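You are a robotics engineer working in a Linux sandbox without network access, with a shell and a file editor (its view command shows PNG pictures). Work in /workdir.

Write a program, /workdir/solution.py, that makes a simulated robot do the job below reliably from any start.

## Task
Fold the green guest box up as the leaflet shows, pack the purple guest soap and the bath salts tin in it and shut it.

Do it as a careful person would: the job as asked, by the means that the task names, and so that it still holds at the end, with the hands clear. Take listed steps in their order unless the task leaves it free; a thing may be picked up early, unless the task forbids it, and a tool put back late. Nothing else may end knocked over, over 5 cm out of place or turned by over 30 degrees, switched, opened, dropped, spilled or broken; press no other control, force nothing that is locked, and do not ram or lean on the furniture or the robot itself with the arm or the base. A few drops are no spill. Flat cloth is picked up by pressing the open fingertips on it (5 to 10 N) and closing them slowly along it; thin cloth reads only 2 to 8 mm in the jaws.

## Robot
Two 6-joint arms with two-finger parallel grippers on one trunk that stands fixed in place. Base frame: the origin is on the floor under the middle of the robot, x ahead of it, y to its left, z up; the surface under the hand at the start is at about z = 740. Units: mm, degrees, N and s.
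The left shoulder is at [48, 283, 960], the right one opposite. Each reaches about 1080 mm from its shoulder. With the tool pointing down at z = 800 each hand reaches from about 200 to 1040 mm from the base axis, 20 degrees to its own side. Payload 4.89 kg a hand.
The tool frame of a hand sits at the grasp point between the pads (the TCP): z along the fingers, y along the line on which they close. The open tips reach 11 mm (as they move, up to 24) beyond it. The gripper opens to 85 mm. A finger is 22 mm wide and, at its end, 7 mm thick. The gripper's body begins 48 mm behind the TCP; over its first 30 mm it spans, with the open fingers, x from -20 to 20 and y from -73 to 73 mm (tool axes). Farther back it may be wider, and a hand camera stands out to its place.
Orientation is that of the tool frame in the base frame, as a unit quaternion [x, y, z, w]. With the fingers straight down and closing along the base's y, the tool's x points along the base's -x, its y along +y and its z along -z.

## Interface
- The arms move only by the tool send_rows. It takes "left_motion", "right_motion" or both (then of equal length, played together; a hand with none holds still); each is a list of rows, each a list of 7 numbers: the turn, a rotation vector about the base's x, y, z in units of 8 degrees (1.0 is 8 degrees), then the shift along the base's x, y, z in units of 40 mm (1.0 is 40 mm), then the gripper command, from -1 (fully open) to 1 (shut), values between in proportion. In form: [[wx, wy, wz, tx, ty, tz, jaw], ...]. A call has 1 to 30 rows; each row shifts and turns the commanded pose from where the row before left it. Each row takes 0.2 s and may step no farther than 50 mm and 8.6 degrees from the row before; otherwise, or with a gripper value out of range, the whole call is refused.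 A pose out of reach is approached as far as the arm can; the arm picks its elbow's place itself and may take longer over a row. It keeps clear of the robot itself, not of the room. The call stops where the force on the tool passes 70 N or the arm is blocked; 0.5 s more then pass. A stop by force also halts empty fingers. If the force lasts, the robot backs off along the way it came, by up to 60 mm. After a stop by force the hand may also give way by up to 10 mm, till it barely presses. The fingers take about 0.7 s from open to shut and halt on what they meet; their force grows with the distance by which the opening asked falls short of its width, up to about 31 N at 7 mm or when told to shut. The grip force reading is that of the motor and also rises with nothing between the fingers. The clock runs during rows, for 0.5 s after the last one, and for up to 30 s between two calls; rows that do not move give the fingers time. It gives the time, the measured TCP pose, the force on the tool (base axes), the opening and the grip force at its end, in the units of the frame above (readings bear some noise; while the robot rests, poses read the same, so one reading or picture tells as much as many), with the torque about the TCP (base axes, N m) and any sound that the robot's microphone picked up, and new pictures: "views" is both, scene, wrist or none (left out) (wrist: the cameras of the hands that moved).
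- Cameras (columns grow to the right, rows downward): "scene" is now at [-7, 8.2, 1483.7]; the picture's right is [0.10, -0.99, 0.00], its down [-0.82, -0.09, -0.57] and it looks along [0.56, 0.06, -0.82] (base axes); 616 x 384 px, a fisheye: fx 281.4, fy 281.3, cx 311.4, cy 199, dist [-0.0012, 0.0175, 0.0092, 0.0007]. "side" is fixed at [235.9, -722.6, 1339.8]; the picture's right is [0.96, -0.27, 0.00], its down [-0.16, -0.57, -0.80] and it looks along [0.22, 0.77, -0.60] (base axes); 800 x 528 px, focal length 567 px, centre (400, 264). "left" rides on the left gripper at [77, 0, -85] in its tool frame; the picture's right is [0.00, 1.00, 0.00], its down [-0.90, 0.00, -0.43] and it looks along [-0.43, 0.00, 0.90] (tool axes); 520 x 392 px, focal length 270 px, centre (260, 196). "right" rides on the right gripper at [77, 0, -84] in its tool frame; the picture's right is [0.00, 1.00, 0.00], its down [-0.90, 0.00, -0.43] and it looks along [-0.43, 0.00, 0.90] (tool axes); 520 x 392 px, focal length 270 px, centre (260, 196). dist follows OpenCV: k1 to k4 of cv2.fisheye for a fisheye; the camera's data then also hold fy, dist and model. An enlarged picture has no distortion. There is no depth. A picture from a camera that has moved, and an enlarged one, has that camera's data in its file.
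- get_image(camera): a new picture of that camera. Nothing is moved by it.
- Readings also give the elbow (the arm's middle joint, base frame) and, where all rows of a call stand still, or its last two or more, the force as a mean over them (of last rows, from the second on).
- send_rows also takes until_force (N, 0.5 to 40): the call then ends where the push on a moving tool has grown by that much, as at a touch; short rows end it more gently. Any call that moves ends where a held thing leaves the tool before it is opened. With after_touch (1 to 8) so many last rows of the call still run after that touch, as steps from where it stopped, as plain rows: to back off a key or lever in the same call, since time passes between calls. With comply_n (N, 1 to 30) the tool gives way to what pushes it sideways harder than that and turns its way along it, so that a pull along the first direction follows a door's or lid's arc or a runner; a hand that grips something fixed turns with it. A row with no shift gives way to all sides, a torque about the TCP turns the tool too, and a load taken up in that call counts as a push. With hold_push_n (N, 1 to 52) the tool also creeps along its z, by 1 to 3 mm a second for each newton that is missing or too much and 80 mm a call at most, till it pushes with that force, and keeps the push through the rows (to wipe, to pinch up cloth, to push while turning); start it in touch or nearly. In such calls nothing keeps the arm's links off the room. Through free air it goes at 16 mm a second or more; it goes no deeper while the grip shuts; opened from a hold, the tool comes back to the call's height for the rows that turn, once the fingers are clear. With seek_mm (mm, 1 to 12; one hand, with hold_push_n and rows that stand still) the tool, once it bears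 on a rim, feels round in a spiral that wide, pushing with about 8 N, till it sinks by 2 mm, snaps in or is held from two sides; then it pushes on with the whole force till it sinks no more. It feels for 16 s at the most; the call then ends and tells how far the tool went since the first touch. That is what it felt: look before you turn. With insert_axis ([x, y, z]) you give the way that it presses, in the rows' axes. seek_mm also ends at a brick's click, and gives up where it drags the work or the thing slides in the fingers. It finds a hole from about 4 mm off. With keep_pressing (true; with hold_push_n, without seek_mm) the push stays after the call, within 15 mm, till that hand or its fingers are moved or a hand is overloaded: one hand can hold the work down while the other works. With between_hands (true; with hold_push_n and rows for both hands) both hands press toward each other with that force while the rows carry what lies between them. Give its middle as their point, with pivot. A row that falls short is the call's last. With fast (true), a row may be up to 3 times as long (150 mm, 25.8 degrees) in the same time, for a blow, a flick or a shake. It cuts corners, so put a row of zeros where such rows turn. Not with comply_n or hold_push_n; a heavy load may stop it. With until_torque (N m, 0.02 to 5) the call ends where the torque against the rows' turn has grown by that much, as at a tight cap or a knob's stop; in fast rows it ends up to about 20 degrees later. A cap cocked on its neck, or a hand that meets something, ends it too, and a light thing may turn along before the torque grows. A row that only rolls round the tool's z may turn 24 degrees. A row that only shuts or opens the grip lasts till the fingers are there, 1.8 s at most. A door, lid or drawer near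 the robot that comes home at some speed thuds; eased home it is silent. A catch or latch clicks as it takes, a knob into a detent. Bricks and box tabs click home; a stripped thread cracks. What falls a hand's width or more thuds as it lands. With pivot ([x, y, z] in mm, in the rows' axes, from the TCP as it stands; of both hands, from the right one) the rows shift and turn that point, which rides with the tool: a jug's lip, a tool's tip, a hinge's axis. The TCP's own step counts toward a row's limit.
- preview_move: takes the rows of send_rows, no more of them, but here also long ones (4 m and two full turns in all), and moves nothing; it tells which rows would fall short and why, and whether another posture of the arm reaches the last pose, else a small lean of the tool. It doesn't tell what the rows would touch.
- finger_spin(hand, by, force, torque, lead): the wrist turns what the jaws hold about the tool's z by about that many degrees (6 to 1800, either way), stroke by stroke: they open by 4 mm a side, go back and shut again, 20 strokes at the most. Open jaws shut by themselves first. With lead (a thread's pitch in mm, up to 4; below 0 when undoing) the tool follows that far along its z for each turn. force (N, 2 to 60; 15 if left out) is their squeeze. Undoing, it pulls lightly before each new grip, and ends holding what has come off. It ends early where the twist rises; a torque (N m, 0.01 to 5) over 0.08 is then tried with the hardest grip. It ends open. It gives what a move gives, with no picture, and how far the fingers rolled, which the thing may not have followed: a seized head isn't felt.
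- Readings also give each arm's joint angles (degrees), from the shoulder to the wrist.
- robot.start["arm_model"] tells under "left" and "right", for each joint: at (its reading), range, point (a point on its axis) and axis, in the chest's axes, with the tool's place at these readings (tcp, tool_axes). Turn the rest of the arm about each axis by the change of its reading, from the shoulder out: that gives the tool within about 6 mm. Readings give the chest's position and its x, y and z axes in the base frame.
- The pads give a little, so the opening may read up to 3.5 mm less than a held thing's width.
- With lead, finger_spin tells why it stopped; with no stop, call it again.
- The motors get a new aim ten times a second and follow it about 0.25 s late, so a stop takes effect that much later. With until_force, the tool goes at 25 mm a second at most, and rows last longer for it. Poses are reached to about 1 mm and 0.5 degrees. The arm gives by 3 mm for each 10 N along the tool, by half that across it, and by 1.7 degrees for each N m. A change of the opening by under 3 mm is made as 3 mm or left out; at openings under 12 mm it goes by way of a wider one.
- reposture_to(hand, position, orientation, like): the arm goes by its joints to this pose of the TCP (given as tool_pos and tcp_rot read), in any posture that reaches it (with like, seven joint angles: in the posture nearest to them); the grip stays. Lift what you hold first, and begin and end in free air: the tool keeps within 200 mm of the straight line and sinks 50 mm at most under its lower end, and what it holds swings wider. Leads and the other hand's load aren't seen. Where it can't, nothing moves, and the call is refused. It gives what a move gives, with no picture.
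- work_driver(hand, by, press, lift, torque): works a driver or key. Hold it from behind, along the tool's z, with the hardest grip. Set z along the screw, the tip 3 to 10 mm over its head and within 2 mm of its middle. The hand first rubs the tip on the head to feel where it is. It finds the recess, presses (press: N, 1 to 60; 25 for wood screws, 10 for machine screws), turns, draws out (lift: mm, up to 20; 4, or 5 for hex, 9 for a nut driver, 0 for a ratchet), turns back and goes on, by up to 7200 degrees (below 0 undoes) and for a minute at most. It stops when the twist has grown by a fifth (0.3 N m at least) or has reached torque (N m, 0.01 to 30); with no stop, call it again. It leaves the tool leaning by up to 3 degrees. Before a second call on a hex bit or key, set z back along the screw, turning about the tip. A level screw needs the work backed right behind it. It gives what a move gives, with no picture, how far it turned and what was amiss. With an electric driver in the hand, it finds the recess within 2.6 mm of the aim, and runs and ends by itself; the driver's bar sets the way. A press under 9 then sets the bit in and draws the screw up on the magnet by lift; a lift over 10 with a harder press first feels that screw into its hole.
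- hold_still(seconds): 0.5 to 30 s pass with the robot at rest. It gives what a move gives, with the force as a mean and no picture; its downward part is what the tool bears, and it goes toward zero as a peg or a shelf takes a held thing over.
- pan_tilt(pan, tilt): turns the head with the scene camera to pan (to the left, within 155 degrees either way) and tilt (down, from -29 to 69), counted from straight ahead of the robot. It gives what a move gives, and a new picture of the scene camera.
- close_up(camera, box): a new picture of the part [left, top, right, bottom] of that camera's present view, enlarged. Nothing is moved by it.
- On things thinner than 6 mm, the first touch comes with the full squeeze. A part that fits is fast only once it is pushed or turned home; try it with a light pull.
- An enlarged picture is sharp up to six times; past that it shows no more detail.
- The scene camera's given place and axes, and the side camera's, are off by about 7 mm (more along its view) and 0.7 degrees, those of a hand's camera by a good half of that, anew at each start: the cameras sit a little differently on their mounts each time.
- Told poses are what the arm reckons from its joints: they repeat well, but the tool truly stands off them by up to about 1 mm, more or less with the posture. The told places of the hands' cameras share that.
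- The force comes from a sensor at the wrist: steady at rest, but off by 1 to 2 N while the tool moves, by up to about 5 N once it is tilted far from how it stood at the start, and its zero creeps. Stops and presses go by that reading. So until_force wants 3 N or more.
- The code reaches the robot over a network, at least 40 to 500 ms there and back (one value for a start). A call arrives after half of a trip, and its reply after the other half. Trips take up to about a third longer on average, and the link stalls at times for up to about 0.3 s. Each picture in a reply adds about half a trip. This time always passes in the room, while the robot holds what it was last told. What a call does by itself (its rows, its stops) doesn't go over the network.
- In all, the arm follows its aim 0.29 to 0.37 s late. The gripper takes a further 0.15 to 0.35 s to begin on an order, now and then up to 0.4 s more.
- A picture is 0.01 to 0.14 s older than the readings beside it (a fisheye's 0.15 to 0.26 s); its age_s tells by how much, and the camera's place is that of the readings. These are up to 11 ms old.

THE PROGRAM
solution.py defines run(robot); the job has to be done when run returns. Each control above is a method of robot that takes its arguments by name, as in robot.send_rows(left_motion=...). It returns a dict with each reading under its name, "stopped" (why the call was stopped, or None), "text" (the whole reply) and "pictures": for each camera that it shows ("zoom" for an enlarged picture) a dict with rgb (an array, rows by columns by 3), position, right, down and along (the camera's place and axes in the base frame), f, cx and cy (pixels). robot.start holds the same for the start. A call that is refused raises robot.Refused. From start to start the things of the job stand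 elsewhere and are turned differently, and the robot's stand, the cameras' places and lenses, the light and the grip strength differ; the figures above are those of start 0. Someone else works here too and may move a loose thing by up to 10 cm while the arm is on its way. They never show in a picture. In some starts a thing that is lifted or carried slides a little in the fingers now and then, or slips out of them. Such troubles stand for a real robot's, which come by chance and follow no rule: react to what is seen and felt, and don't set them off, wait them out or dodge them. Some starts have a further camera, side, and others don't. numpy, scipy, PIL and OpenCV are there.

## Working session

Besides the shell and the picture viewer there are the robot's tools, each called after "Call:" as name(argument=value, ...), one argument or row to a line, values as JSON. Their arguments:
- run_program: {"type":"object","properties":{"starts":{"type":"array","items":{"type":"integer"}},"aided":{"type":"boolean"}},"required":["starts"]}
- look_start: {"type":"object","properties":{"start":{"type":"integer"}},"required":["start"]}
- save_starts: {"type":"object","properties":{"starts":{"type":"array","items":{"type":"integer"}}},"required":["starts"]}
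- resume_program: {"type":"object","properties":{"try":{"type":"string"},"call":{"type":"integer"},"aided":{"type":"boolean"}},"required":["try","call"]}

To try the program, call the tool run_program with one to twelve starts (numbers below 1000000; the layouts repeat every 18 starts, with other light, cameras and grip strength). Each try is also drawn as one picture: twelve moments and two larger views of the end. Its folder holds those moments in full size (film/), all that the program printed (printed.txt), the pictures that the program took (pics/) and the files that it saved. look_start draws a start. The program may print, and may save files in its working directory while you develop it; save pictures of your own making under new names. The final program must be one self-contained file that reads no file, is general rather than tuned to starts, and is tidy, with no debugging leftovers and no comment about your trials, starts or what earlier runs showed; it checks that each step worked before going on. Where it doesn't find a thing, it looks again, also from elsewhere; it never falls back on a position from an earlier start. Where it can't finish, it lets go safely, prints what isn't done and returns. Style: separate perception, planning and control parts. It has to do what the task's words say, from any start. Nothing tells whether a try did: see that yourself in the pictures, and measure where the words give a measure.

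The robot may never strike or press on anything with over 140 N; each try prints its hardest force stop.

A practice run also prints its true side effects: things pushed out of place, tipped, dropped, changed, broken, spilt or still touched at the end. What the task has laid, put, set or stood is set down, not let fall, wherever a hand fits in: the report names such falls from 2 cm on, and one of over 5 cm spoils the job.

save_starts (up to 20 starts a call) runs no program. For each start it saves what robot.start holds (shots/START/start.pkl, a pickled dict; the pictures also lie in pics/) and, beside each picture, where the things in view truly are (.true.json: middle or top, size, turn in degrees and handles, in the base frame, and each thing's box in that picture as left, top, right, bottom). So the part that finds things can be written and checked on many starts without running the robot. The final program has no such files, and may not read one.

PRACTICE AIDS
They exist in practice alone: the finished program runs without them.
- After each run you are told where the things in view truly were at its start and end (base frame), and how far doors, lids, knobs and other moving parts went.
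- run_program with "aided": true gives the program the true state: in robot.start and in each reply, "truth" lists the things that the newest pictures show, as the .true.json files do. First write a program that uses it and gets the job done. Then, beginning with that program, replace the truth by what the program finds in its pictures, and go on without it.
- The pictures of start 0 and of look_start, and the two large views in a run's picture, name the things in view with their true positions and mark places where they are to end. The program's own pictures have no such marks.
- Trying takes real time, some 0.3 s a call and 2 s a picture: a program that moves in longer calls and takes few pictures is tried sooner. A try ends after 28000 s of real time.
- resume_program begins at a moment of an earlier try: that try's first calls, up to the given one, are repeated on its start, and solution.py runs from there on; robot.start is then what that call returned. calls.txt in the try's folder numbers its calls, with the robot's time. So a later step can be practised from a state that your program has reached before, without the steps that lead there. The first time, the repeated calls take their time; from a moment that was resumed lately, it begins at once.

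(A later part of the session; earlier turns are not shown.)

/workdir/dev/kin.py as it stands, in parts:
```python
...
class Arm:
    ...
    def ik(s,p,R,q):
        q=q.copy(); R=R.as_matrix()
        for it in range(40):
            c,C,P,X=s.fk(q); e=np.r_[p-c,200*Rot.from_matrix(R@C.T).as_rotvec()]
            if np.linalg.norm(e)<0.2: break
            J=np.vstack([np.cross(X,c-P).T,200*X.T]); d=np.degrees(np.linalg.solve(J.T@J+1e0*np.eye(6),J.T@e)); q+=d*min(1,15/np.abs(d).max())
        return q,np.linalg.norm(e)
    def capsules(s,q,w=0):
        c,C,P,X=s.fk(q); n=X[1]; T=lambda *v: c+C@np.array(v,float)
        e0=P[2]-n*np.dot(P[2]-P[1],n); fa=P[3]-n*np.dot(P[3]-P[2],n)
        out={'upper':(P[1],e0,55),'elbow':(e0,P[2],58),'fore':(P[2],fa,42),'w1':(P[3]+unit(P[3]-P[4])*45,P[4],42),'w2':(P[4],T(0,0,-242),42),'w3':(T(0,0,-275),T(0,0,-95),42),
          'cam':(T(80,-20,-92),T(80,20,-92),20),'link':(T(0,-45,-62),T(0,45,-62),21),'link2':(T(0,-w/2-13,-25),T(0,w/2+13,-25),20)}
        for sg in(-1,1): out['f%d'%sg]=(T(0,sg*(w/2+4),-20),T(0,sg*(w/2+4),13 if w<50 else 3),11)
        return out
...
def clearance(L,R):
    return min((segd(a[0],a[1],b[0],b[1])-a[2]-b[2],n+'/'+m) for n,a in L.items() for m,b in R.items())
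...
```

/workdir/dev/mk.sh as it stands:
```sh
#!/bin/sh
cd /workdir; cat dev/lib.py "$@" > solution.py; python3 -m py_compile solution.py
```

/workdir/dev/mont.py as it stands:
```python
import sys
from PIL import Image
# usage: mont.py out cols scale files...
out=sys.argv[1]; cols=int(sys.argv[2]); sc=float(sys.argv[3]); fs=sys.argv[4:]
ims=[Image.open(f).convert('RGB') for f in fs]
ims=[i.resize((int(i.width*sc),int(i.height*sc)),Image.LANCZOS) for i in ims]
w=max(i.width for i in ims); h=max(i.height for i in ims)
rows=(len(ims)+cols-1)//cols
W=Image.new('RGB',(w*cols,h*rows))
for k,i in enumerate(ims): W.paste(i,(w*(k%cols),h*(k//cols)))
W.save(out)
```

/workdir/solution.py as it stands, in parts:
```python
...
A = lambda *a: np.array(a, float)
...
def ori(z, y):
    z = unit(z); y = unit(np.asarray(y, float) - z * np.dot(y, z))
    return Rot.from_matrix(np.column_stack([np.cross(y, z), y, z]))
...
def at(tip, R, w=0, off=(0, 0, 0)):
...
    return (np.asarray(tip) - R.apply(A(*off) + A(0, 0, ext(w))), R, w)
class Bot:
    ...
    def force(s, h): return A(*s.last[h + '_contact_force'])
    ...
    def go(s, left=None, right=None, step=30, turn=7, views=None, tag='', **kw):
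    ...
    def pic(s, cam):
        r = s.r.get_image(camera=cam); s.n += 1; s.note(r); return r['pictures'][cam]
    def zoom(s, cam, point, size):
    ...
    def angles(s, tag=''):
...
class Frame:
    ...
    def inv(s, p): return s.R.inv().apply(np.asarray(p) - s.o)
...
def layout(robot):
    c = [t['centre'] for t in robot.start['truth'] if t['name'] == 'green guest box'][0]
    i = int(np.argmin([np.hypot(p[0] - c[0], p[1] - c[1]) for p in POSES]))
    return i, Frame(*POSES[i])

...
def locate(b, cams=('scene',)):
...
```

View /workdir/dev/a.png

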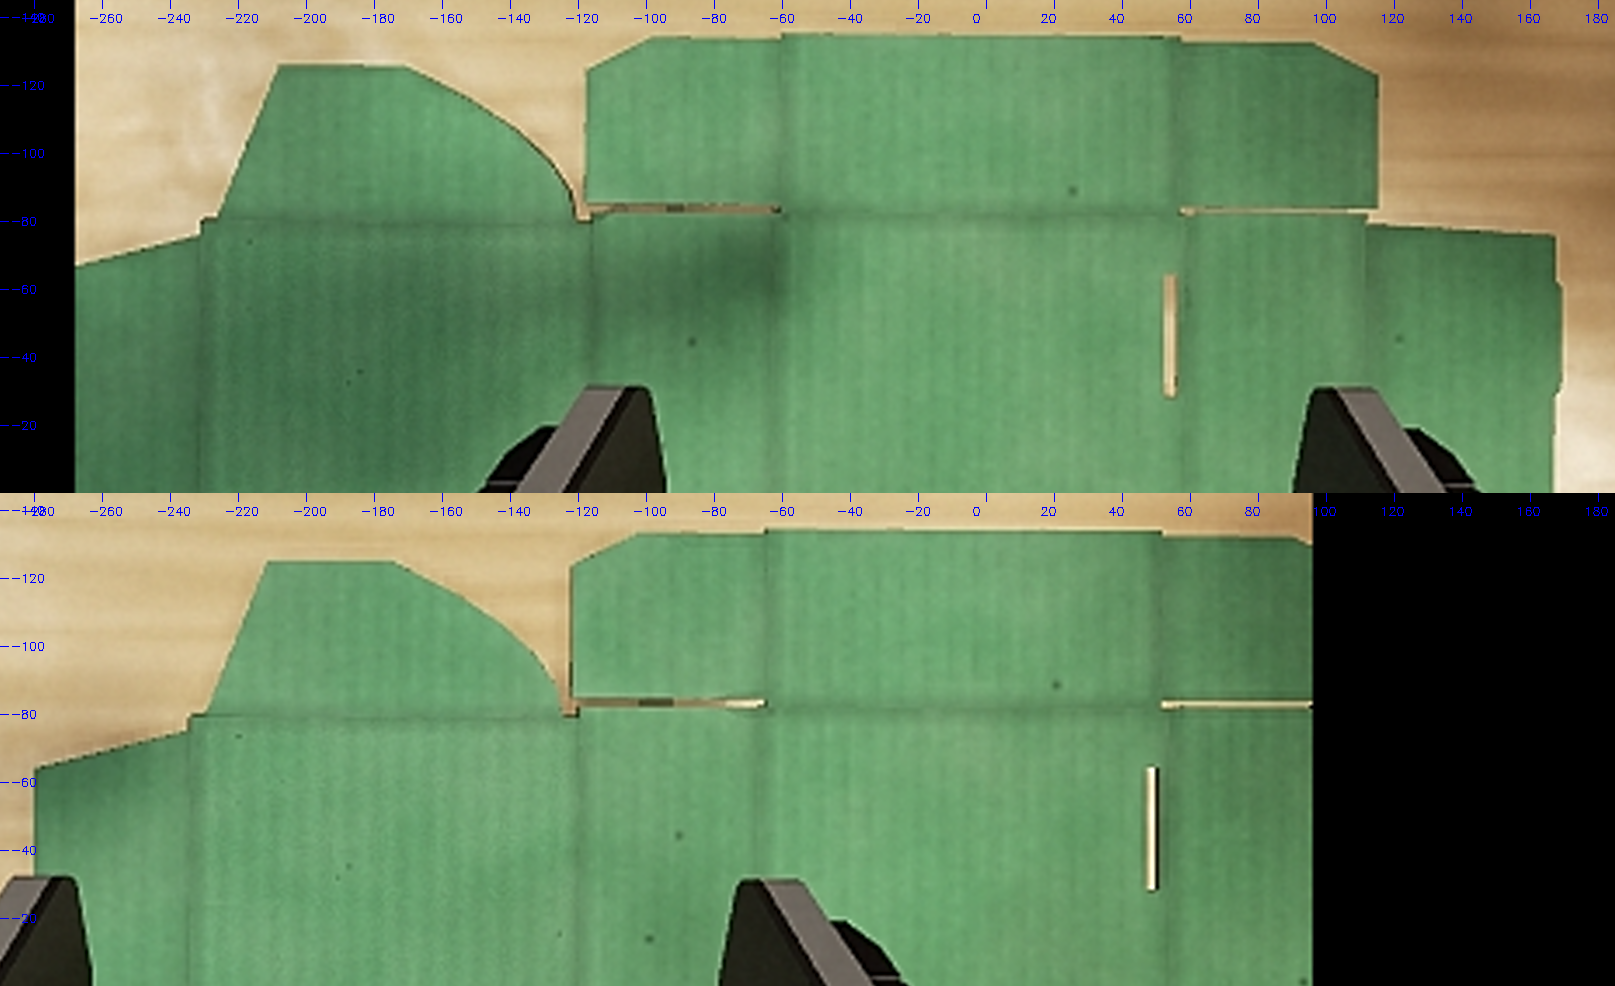

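```bash
cd /workdir
cat > dev/steps.py <<'E'
U, V, Z = A(1, 0, 0), A(0, 1, 0), A(0, 0, 1)
STILL = [(None,)]
def sind(a): return np.sin(np.radians(a))
def cosd(a): return np.cos(np.radians(a))
def hand(cam, lean=0, toward=V):
    """box-frame orientation: fingers down, camera toward cam, body leaning toward a side"""
    return Rot.from_rotvec(np.radians(lean) * np.cross(Z, toward)) * ori(-Z, np.cross(-Z, cam))
def W(b, p, R, w=0, off=(0, 0, 0)): return at(b.B(*p), b.B.R * R, w, off)
def mine(h): return V if h == 'left' else -V
def hover(b, h, z=110):
    p = b.p[h].copy(); p[2] = max(p[2], 740 + z + 24); return (p,)
def hold(b, h, u, v, lean=30, z=1.5, depth=9, approach=True):
    R = hand(mine(h), lean, mine(h)); o = (11, 0, 0)
    path = [hover(b, h), W(b, (u, v, 100), R, 0, o)] if approach else []
    b.go(**{h: path + [W(b, (u, v, z + 10), R, 0, o)]}, step=45, turn=8.5, tag='to hold')
    b.go(**{h: [W(b, (u, v, z + 1), R, 0, o), W(b, (u, v, z - depth / 2), R, 0, o), W(b, (u, v, z - depth), R, 0, o)]}, tag='hold')
def unhold(b, h, z=100):
    p = b.p[h]
    b.go(**{h: [(p + 6 * Z,), (p + 14 * Z,), (p + (z + 8) * Z,)]}, step=45, tag='unhold')
def lift(b, h, hinge, out, L, cam, top=50, ex=3.0, approach=True):
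    R = hand(cam); o = (-11 * np.sign(cam @ out), 0, 0); H = A(*hinge, 0)
    P = lambda s, z: W(b, H + s * out + z * Z, R, 0, o)
    arc = lambda th, e: P((L - e) * cosd(th), (L - e) * sind(th))
    path = [hover(b, h), P(L + 6, 100)] if approach else []
    b.go(**{h: path + [P(L + 6, 8)]}, step=45, turn=8.5, tag='to edge')
    b.go(**{h: [P(L + 5, 1), P(L + 3, -1.2), P(L, -1.2), P(L - ex, -1.2), P(L - ex, 0), P(L - ex, 1.5), P(L - ex, 3.5)]}, tag='engage')
    b.go(**{h: [arc(t, ex) for t in np.linspace(4, top, 9)[1:]]}, tag='lift')
    f = b.B.R.inv().apply(b.force(h)); fr = f @ (out * cosd(top) + Z * sind(top))
    b.go(**{h: [arc(top - 3, -3), arc(top - 10, -12), P(L + 10, 15)]}, tag=f'let go fr={fr:.1f}')
    return fr > 1.5
def ramp(b, h, hinge, out, L, cam, over, d=10, back=True):
    R = hand(cam); o = (-11 * np.sign(cam @ out), 0, 0); H = A(*hinge, 0)
    P = lambda s, z: W(b, H + s * out + z * Z, R, 0, o)
    def arc(t):
        if t < 90: return P(L * cosd(t) + 0.75 * sind(t), max(2, L * sind(t) + 0.75 - d))
        return P((L - d) * cosd(t) + 0.75 * sind(t), 0.75 + (L - d) * sind(t) - 0.75 * cosd(t))
    b.go(**{h: [P(L + 10, 15), P(L + 5, 2)] + [arc(t) for t in np.linspace(12, over, int(over / 9))] + [arc(over)]}, tag='ramp')
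    b.pic('scene'); b.angles('over')
    if back: b.go(**{h: [arc(t) for t in np.linspace(over, 90, 6)[1:]] + [P(14, L - d), P(14, 100)]}, tag='back')
def fold(b, hinge, out, L, cam, over, hinge2=None, h='right'):
    for k in range(3):
        if lift(b, h, hinge, out, L, cam, ex=3 + k, approach=k == 0): break
        locate(b)
    else: raise SystemExit('no lift')
    ramp(b, h, hinge2 or hinge, out, L, cam, over)
def ear(b, h, su, sv, over=160, z=24):
    """su: which side (sign of u), sv: front +1 or back -1"""
    R = hand(sv * V); H = A(81 * su, 59.6 * sv, z); inw = -su * U; fw = sv * V
    def P(a):
        # c: middle of the inner finger's pad face
        d2 = inw * sind(a) + fw * cosd(a); n2 = -inw * cosd(a) + fw * sind(a)
        corner = 11 * fw + (-12 * inw if a < 90 else 0 * inw)
        r = 27 if a < 90 else 40
        if a == 90: corner = 11 * fw; r = 34
        c = H + r * d2 + 0.75 * n2 + corner
        w = max(40, 0) if a < 110 else (c - H) @ inw + 0.75
        return W(b, c - inw * w / 2, R, w)
    p0 = P(0); s = b.B.R.apply(-inw * 10)
    b.go(**{h: [hover(b, h, 90), (p0[0] + s + 66 * Z, *p0[1:]), (p0[0] + s, *p0[1:])]}, step=45, turn=8.5, tag='to ear')
    b.go(**{h: [P(a) for a in (0, 10, 20, 32, 45, 60, 75, 90, 105, 120, 135, 148, over)] + STILL * 2}, tag='ear')
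    b.pic('scene'); b.angles('over')
    p = P(125)
    b.go(**{h: [P(140), p, p, (p[0] + 20 * Z,), (p[0] + 66 * Z,)]}, tag='off ear')
def park(b, h, z=130):
    v = 200 if h == 'left' else -260
    b.go(**{h: [hover(b, h), W(b, (-20, v, z), hand(mine(h)))]}, step=45, turn=8.5, tag='park')
def shot(b, u=0, v=0, size=330):
    b.zoom('scene', b.B(u, v, 20), size)
def sides(b):
    hold(b, 'left', 15, 35)
    fold(b, (-81, 24), -U, 54.4, -U, 172, (-81, -40)); locate(b)
    b.go(left=[(b.p['left'] + 16 * Z,)])
    hold(b, 'left', -15, 35, approach=False)
    fold(b, (81, 35), U, 54.4, -U, 172, (81, -40))
    park(b, 'right'); locate(b); shot(b)
def ears(b):
    unhold(b, 'left'); park(b, 'left')
    hold(b, 'right', 0, -40)
    ear(b, 'left', -1, 1); ear(b, 'left', 1, 1); park(b, 'left')
    unhold(b, 'right'); park(b, 'right'); locate(b); shot(b)
    hold(b, 'left', 0, 10, lean=20)
    ear(b, 'right', -1, -1); ear(b, 'right', 1, -1); park(b, 'right')
    unhold(b, 'left'); park(b, 'left'); locate(b); shot(b)
E
cat > dev/e5.py <<'E'
def run(robot):
    b=Bot(robot); i,b.B=layout(robot)
    sides(b); ears(b)
E
cat > dev/dry.py <<'E'
"""dry run of solution.py with a kinematic mock: joint limits, arm-arm and leaflet clearance"""
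import sys,json,glob,pickle,numpy as np,os
sys.path.insert(0,'/workdir/dev'); import kin
from scipy.spatial.transform import Rotation as Rot
class Mock:
    def __init__(s,n):
        s.start=pickle.load(open(f'/workdir/shots/{n}/start.pkl','rb')); th={}
        for f in glob.glob(f'/workdir/shots/{n}/pics/*.true.json'):
            for t in json.load(open(f))['things']: th[t['name']]=t
        s.start['truth']=list(th.values()); s.st=dict(s.start); s.arm={h:kin.Arm(h) for h in('left','right')}
        s.p={h:np.array(s.start[h+'_tool_pos']) for h in s.arm}; s.R={h:Rot.from_quat(s.start[h+'_tcp_rot']) for h in s.arm}
        s.q={h:np.array(s.start[h+'_joint angles'])[kin.IDX] for h in s.arm}; s.w={h:85 for h in s.arm}; s.n=0; s.rep=[]; s.t=0
        L=th['guest box leaflet']; a=np.radians(L['yaw']+90); s.ld=np.array([np.cos(a),np.sin(a),0]); s.lc=np.array([*L['centre'][:2],740])-96.5*s.ld
    def leaf(s,caps):
        best=(1e9,'')
        for n,(a,b,r) in caps.items():
            for p in (a,(a+b)/2,b):
                d=p-s.lc; x=d@s.ld; y=abs(d@np.cross([0,0,1],s.ld)); t=np.clip((x*185+d[2]*265)/(185**2+265**2),0,1)
                best=min(best,(np.linalg.norm([x-185*t,d[2]-265*t,max(0,y-210)])-r,n))
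        return best
    def send_rows(s,left_motion=None,right_motion=None,**kw):
        s.n+=1; M={h:m for h,m in(('left',left_motion),('right',right_motion)) if m}; N=len(next(iter(M.values()))); s.t+=N*.2+.9
        for i in range(N):
            for h,m in M.items():
                r=np.array(m[i]); s.p[h]=s.p[h]+40*r[3:6]; s.R[h]=Rot.from_rotvec(np.radians(8*r[:3]))*s.R[h]; s.w[h]=85*(1-r[6])/2
                s.q[h],e=s.arm[h].ik(s.p[h],s.R[h],s.q[h]); lim=s.arm[h].lim; mg=np.minimum(s.q[h]-lim[:,0],lim[:,1]-s.q[h]); mg[4]=min(mg[4],abs(s.q[h][4]))
                s.rep.append(('joint',mg.min() if e<1 else -99,s.n,f'{h} j{mg.argmin()}'))
            C={h:s.arm[h].capsules(s.q[h],s.w[h]) for h in s.arm}
            d,nm=kin.clearance(C['left'],C['right']); s.rep.append(('arms',d,s.n,nm))
            for h in M:
                d,nm=s.leaf(C[h]); s.rep.append(('leaflet',d,s.n,h+' '+nm))
                s.rep.append(('table',)+min((min(a[2],b[2])-r-740,s.n,h+' '+n) for n,(a,b,r) in C[h].items() if n[0]!='f' and n!='link2'))
        for h in s.arm:
            s.st.update({h+'_tool_pos':list(s.p[h]),h+'_tcp_rot':list(s.R[h].as_quat()),h+'_gripper_width':round(s.w[h],1),h+'_contact_force':[0,0,9]})
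        s.st['clock']=round(s.t,1); return s.st
    def get_image(s,camera): s.n+=1; return s.st
    def close_up(s,**k): s.n+=1; return {**s.st,'pictures':{'zoom':None}}
    def hold_still(s,**k): s.n+=1; return s.st
if __name__=='__main__':
    import runpy; os.makedirs('/tmp/dry',exist_ok=True); os.chdir('/tmp/dry')
    for n in ([int(a) for a in sys.argv[1:]] or range(18)):
        if os.path.exists('log.txt'): os.remove('log.txt')
        m=Mock(n); runpy.run_path('/workdir/solution.py')['run'](m)
        print(n,f't={m.t:.0f}',*[f'{k} {r[1]:.0f} #{r[2]} {r[3]};' for k in('joint','arms','leaflet','table') for r in [min(x for x in m.rep if x[0]==k)]])
E
dev/mk.sh dev/steps.py dev/e5.py; time python3 dev/dry.py 0 1 3 4 6 11 13 16
```

```text
0 t=106 joint 17 #43 right j2; arms 15 #15 link/cam; leaflet 19 #15 right f1; table 38 #13 left cam;
1 t=106 joint 7 #43 right j2; arms 15 #15 link/cam; leaflet 7 #18 right f-1; table 38 #13 left cam;
3 t=106 joint 7 #7 right j2; arms 15 #15 link/cam; leaflet 73 #47 right f-1; table 38 #13 left cam;
4 t=107 joint 5 #37 right j2; arms 15 #15 link/cam; leaflet 45 #32 left f1; table 38 #27 right cam;
6 t=105 joint -7 #7 right j2; arms 15 #15 link/cam; leaflet 47 #47 right f-1; table 38 #13 left cam;
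11 t=106 joint 17 #51 right j2; arms 14 #3 w1/link; leaflet 39 #32 left f1; table 38 #27 right cam;
13 t=106 joint -1 #43 right j2; arms 15 #15 link/cam; leaflet 77 #18 right f-1; table 38 #13 left cam;
16 t=107 joint -8 #7 right j2; arms 15 #15 link/cam; leaflet 74 #47 right f-1; table 38 #13 left cam;
real	0m16.106s
user	0m16.019s
sys	0m0.120s
```

```bash
cd /workdir; ls; ls dev runs
```

```text
__pycache__
dev
pics
runs
shots
solution.py
start0
dev:
a.png
b.png
dry.py
e1.py
e2.py
e3.py
e4.py
e5.py
geo.py
kin.py
lib.py
m0.png
m1.png
mk.sh
mont.py
poses.json
rect.py
show.sh
steps.py
summ.py

runs:
002_start0
003_start0
004_start0
005_start0
006_start0
007_start0
008_start0
008_start1
008_start14
008_start15
008_start7
009_start0
```

```bash
cd /workdir/dev; cat lib.py; cat steps.py; cat e5.py; cat mk.sh show.sh
```

```text
import json
import numpy as np
from scipy.spatial.transform import Rotation as Rot
np.set_printoptions(precision=1, suppress=True, linewidth=200)
A = lambda *a: np.array(a, float)
def unit(v):
    v = np.asarray(v, float); return v / np.linalg.norm(v)
def ori(z, y):
    z = unit(z); y = unit(np.asarray(y, float) - z * np.dot(y, z))
    return Rot.from_matrix(np.column_stack([np.cross(y, z), y, z]))
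def rx(a): return Rot.from_euler('x', a, degrees=True)
def ry(a): return Rot.from_euler('y', a, degrees=True)
def rz(a): return Rot.from_euler('z', a, degrees=True)
DOWN = Rot.from_quat([0, 1, 0, 0])
def jaw(w): return float(np.clip(1 - 2 * w / 85.0, -1, 1))
def ext(w): return -35.3 + np.sqrt(59.4 ** 2 - (w / 2 - 5.33) ** 2)
def log(*a):
    with open('log.txt', 'a') as f: print(*a, file=f)
def at(tip, R, w=0, off=(0, 0, 0)):
    """waypoint that puts the point (off from the middle of the tips, tool axes) at tip"""
    return (np.asarray(tip) - R.apply(A(*off) + A(0, 0, ext(w))), R, w)
class Bot:
    def __init__(s, robot):
        s.r = robot; s.last = robot.start; s.truth = {}
        s.p = {h: A(*robot.start[h + '_tool_pos']) for h in ('left', 'right')}
        s.R = {h: Rot.from_quat(robot.start[h + '_tcp_rot']) for h in ('left', 'right')}
        s.w = {h: (lambda w: 0 if w < 2 else min(w, 85))(robot.start[h + '_gripper_width']) for h in ('left', 'right')}
        s.note(robot.start); s.n = 0; s.B = None
    def note(s, r):
        s.seen = {t['name'].replace('green guest box ', ''): t for t in r.get('truth') or []}
        s.truth.update(s.seen)
    def sync(s, h):
        s.p[h] = A(*s.last[h + '_tool_pos']); s.R[h] = Rot.from_quat(s.last[h + '_tcp_rot'])
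    def pos(s, h): return A(*s.last[h + '_tool_pos'])
    def tip(s, h): return s.pos(h) + Rot.from_quat(s.last[h + '_tcp_rot']).apply([0, 0, ext(s.last[h + '_gripper_width'])])
    def force(s, h): return A(*s.last[h + '_contact_force'])
    def rows(s, paths, step=30, turn=7):
        """paths: {hand: [(p,R,w),...]} same length"""
        n = max(len(v) for v in paths.values())
        cur = {h: (s.p[h], s.R[h], s.w[h]) for h in paths}
        out = {h: [] for h in paths}
        for i in range(n):
            nxt = {}
            for h, v in paths.items():
                p, R, w = (list(v[min(i, len(v) - 1)]) + [None, None])[:3]
                nxt[h] = (cur[h][0] if p is None else np.asarray(p, float), cur[h][1] if R is None else R, cur[h][2] if w is None else w)
            k = 1
            for h in paths:
                k = max(k, int(np.ceil(np.linalg.norm(nxt[h][0] - cur[h][0]) / step - 1e-6)), int(np.ceil(np.degrees((nxt[h][1] * cur[h][1].inv()).magnitude()) / turn - 1e-6)))
            for h in paths:
                d = (nxt[h][0] - cur[h][0]) / k / 40; rv = np.degrees((nxt[h][1] * cur[h][1].inv()).as_rotvec()) / k / 8
                out[h] += [[*map(float, rv), *map(float, d), jaw(nxt[h][2])]] * k
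            cur = nxt
        return out, cur
    def go(s, left=None, right=None, step=30, turn=7, views=None, tag='', **kw):
        paths = {h: v for h, v in (('left', left), ('right', right)) if v}
        out, cur = s.rows(paths, step, turn)
        n = len(next(iter(out.values())))
        stopped = None
        for i in range(0, n, 30):
            a = {h + '_motion': v[i:i + 30] for h, v in out.items()}
            if views and i + 30 >= n: a['views'] = views
            s.last = s.r.send_rows(**a, **kw); s.n += 1
            stopped = s.last['stopped']
            if stopped: break
        s.note(s.last)
        for h in paths: s.p[h], s.R[h], s.w[h] = cur[h]
        msg = f"#{s.n} {tag} t={s.last['clock']}"
        for h in paths:
            er = np.degrees((Rot.from_quat(s.last[h + '_tcp_rot']) * s.R[h].inv()).magnitude())
            msg += f" | {h[0].upper()} {s.B.inv(s.tip(h))} e{s.B.R.inv().apply(s.pos(h) - s.p[h])} {er:.1f}d F{s.B.R.inv().apply(s.force(h))} w{s.last[h + '_gripper_width']}"
        if stopped or 'hold_push_n' in kw:
            for h in paths: s.sync(h)
        extra = [l for l in s.last['text'].split('\n') if not l.startswith(('clock', 'left', 'right', 'chest', 'head'))]
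        log(msg, (stopped or '')[:70], *[e[:200] for e in extra if e != stopped])
        return s.last
    def pic(s, cam):
        r = s.r.get_image(camera=cam); s.n += 1; s.note(r); return r['pictures'][cam]
    def zoom(s, cam, point, size):
        c = s.r.start['pictures'].get(cam) or s.cams[cam]
        d = np.asarray(point) - c['position']; x, y, z = d @ c['right'], d @ c['down'], d @ c['along']
        if cam == 'scene':
            r = np.hypot(x, y); th = np.arctan2(r, z); u, v = c['cx'] + c['f'] * th * x / r, c['cy'] + c['f'] * th * y / r
        else:
            u, v = c['cx'] + c['f'] * x / z, c['cy'] + c['f'] * y / z
        h = size / 2 * c['f'] / np.linalg.norm(d); k = 1.0 if cam == 'scene' else 0.66
        r = s.r.close_up(camera=cam, box=[max(0, int(u - h)), max(0, int(v - h * k)), min(c['rgb'].shape[1], int(u + h)), min(c['rgb'].shape[0], int(v + h * k))]); s.n += 1; s.note(r)
        return r['pictures']['zoom']
    def angles(s, tag=''):
        log(f'#{s.n}', tag, 'ANG', {n: t['now'] for n, t in s.seen.items() if abs(t.get('now', 0)) > 0.4}, [(t['centre'], t['yaw'], t['tilt']) for n, t in s.seen.items() if n == 'green guest box'])
class Frame:
    def __init__(s, x, y, yaw, z=740.0):
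        s.o = A(x, y, z); s.R = rz(yaw)
    def __call__(s, u, v, z): return s.o + s.R.apply([u, v, z])
    def inv(s, p): return s.R.inv().apply(np.asarray(p) - s.o)
POSES = [[439.3, -79.24, -1.35], [391.7, -129.51, 3.05], [343.33, -28.5, -5.98], [393.71, -115.51, 26.88], [407.51, -194.45, -27.0], [400.02, -186.45, 6.64], [362.08, -219.16, 19.12], [439.87, -98.7, 1.26], [387.8, -210.07, -8.89], [400.88, -24.38, 8.12], [365.0, -28.41, -14.86], [429.53, -28.92, -26.69], [345.56, -150.61, -4.51], [401.35, -230.7, -6.95], [391.42, -31.88, -1.29], [400.07, -29.93, 0.04], [343.39, -212.01, 17.14], [412.54, -187.03, 13.76]]
def layout(robot):
    c = [t['centre'] for t in robot.start['truth'] if t['name'] == 'green guest box'][0]
    i = int(np.argmin([np.hypot(p[0] - c[0], p[1] - c[1]) for p in POSES]))
    return i, Frame(*POSES[i])

REF = {('green guest box', 'centre'): (0, 0), ('inside', 'top'): (0, -1.34), ('back wall', 'pivot'): (0, -62), ('front wall', 'pivot'): (0, 62), ('left side', 'pivot'): (81, 0), ('right side', 'pivot'): (-81, 0)}
FLAT = {'lid': ((0, -116.1), ['back wall']), 'lid flap': ((0, -232.95), ['back wall', 'lid']), 'left lid wing': ((77.4, -175.1), ['back wall', 'lid']), 'right lid wing': ((-77.4, -175.1), ['back wall', 'lid']),
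        'wall top': ((0, 116.05), ['front wall']), 'inner wall': ((0, 120.7), ['front wall', 'wall top']), 'left back ear': ((108.7, -59.65), ['left side']), 'left front ear': ((108.7, 59.65), ['left side']),
        'right back ear': ((-108.7, -59.65), ['right side']), 'right front ear': ((-108.7, 59.65), ['right side'])}
def locate(b, cams=('scene',)):
    seen = {}
    for c in cams: b.pic(c); seen.update(b.seen)
    b.seen = seen; P = []; Q = []
    for (n, k), p in REF.items():
        if n in seen: P.append(p); Q.append(seen[n][k][:2])
    for n, (p, chain) in FLAT.items():
        if n in seen and all(abs(b.truth.get(c, {'now': 9})['now']) < 4 for c in chain): P.append(p); Q.append(seen[n]['pivot'][:2])
    P = np.array(P, float); Q = np.array(Q, float); p = P - P.mean(0); q = Q - Q.mean(0)
    a = np.degrees(np.arctan2((p[:, 0] * q[:, 1] - p[:, 1] * q[:, 0]).sum(), (p * q).sum()))
    o = Q.mean(0) - rz(a).apply([*P.mean(0), 0])[:2]
    B = Frame(*o, a)
    log(f'#{b.n} LOC moved', b.B.inv(B.o)[:2], round(np.degrees((B.R * b.B.R.inv()).as_rotvec()[2]), 1), {n: t['now'] for n, t in seen.items() if abs(t.get('now', 0)) > 0.4}, 'tilt', seen.get('green guest box', {}).get('tilt'))
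    b.B = B
    return B
U, V, Z = A(1, 0, 0), A(0, 1, 0), A(0, 0, 1)
STILL = [(None,)]
def sind(a): return np.sin(np.radians(a))
def cosd(a): return np.cos(np.radians(a))
def hand(cam, lean=0, toward=V):
    """box-frame orientation: fingers down, camera toward cam, body leaning toward a side"""
    return Rot.from_rotvec(np.radians(lean) * np.cross(Z, toward)) * ori(-Z, np.cross(-Z, cam))
def W(b, p, R, w=0, off=(0, 0, 0)): return at(b.B(*p), b.B.R * R, w, off)
def mine(h): return V if h == 'left' else -V
def hover(b, h, z=110):
    p = b.p[h].copy(); p[2] = max(p[2], 740 + z + 24); return (p,)
def hold(b, h, u, v, lean=30, z=1.5, depth=9, approach=True):
    R = hand(mine(h), lean, mine(h)); o = (11, 0, 0)
    path = [hover(b, h), W(b, (u, v, 100), R, 0, o)] if approach else []
    b.go(**{h: path + [W(b, (u, v, z + 10), R, 0, o)]}, step=45, turn=8.5, tag='to hold')
    b.go(**{h: [W(b, (u, v, z + 1), R, 0, o), W(b, (u, v, z - depth / 2), R, 0, o), W(b, (u, v, z - depth), R, 0, o)]}, tag='hold')
def unhold(b, h, z=100):
    p = b.p[h]
    b.go(**{h: [(p + 6 * Z,), (p + 14 * Z,), (p + (z + 8) * Z,)]}, step=45, tag='unhold')
def lift(b, h, hinge, out, L, cam, top=50, ex=3.0, approach=True):
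    R = hand(cam); o = (-11 * np.sign(cam @ out), 0, 0); H = A(*hinge, 0)
    P = lambda s, z: W(b, H + s * out + z * Z, R, 0, o)
    arc = lambda th, e: P((L - e) * cosd(th), (L - e) * sind(th))
    path = [hover(b, h), P(L + 6, 100)] if approach else []
    b.go(**{h: path + [P(L + 6, 8)]}, step=45, turn=8.5, tag='to edge')
    b.go(**{h: [P(L + 5, 1), P(L + 3, -1.2), P(L, -1.2), P(L - ex, -1.2), P(L - ex, 0), P(L - ex, 1.5), P(L - ex, 3.5)]}, tag='engage')
    b.go(**{h: [arc(t, ex) for t in np.linspace(4, top, 9)[1:]]}, tag='lift')
    f = b.B.R.inv().apply(b.force(h)); fr = f @ (out * cosd(top) + Z * sind(top))
    b.go(**{h: [arc(top - 3, -3), arc(top - 10, -12), P(L + 10, 15)]}, tag=f'let go fr={fr:.1f}')
    return fr > 1.5
def ramp(b, h, hinge, out, L, cam, over, d=10, back=True):
    R = hand(cam); o = (-11 * np.sign(cam @ out), 0, 0); H = A(*hinge, 0)
    P = lambda s, z: W(b, H + s * out + z * Z, R, 0, o)
    def arc(t):
        if t < 90: return P(L * cosd(t) + 0.75 * sind(t), max(2, L * sind(t) + 0.75 - d))
        return P((L - d) * cosd(t) + 0.75 * sind(t), 0.75 + (L - d) * sind(t) - 0.75 * cosd(t))
    b.go(**{h: [P(L + 10, 15), P(L + 5, 2)] + [arc(t) for t in np.linspace(12, over, int(over / 9))] + [arc(over)]}, tag='ramp')
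    b.pic('scene'); b.angles('over')
    if back: b.go(**{h: [arc(t) for t in np.linspace(over, 90, 6)[1:]] + [P(14, L - d), P(14, 100)]}, tag='back')
def fold(b, hinge, out, L, cam, over, hinge2=None, h='right'):
    for k in range(3):
        if lift(b, h, hinge, out, L, cam, ex=3 + k, approach=k == 0): break
        locate(b)
    else: raise SystemExit('no lift')
    ramp(b, h, hinge2 or hinge, out, L, cam, over)
def ear(b, h, su, sv, over=160, z=24):
    """su: which side (sign of u), sv: front +1 or back -1"""
    R = hand(sv * V); H = A(81 * su, 59.6 * sv, z); inw = -su * U; fw = sv * V
    def P(a):
        # c: middle of the inner finger's pad face
        d2 = inw * sind(a) + fw * cosd(a); n2 = -inw * cosd(a) + fw * sind(a)
        corner = 11 * fw + (-12 * inw if a < 90 else 0 * inw)
        r = 27 if a < 90 else 40
        if a == 90: corner = 11 * fw; r = 34
        c = H + r * d2 + 0.75 * n2 + corner
        w = max(40, 0) if a < 110 else (c - H) @ inw + 0.75
        return W(b, c - inw * w / 2, R, w)
    p0 = P(0); s = b.B.R.apply(-inw * 10)
    b.go(**{h: [hover(b, h, 90), (p0[0] + s + 66 * Z, *p0[1:]), (p0[0] + s, *p0[1:])]}, step=45, turn=8.5, tag='to ear')
    b.go(**{h: [P(a) for a in (0, 10, 20, 32, 45, 60, 75, 90, 105, 120, 135, 148, over)] + STILL * 2}, tag='ear')
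    b.pic('scene'); b.angles('over')
    p = P(125)
    b.go(**{h: [P(140), p, p, (p[0] + 20 * Z,), (p[0] + 66 * Z,)]}, tag='off ear')
def park(b, h, z=130):
    v = 200 if h == 'left' else -260
    b.go(**{h: [hover(b, h), W(b, (-20, v, z), hand(mine(h)))]}, step=45, turn=8.5, tag='park')
def shot(b, u=0, v=0, size=330):
    b.zoom('scene', b.B(u, v, 20), size)
def sides(b):
    hold(b, 'left', 15, 35)
    fold(b, (-81, 24), -U, 54.4, -U, 172, (-81, -40)); locate(b)
    b.go(left=[(b.p['left'] + 16 * Z,)])
    hold(b, 'left', -15, 35, approach=False)
    fold(b, (81, 35), U, 54.4, -U, 172, (81, -40))
    park(b, 'right'); locate(b); shot(b)
def ears(b):
    unhold(b, 'left'); park(b, 'left')
    hold(b, 'right', 0, -40)
    ear(b, 'left', -1, 1); ear(b, 'left', 1, 1); park(b, 'left')
    unhold(b, 'right'); park(b, 'right'); locate(b); shot(b)
    hold(b, 'left', 0, 10, lean=20)
    ear(b, 'right', -1, -1); ear(b, 'right', 1, -1); park(b, 'right')
    unhold(b, 'left'); park(b, 'left'); locate(b); shot(b)
def run(robot):
    b=Bot(robot); i,b.B=layout(robot)
    sides(b); ears(b)
#!/bin/sh
cd /workdir; cat dev/lib.py "$@" > solution.py; python3 -m py_compile solution.py
#!/bin/sh
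# show.sh nruns cols scale : last runs' logs + montage of zooms
cd /workdir; RS=$(ls -d runs/* | tail -${1:-1}); date; P=""
for R in $RS; do echo $R; cut -c1-${W:-220} $R/log.txt | tail -n +${FROM:-1}; tail -n 6 $R/printed.txt; P="$P $(ls $R/pics/*zoom.png 2>/dev/null)"; done
python3 dev/mont.py dev/a.png ${2:-4} ${3:-0.5} $P
```

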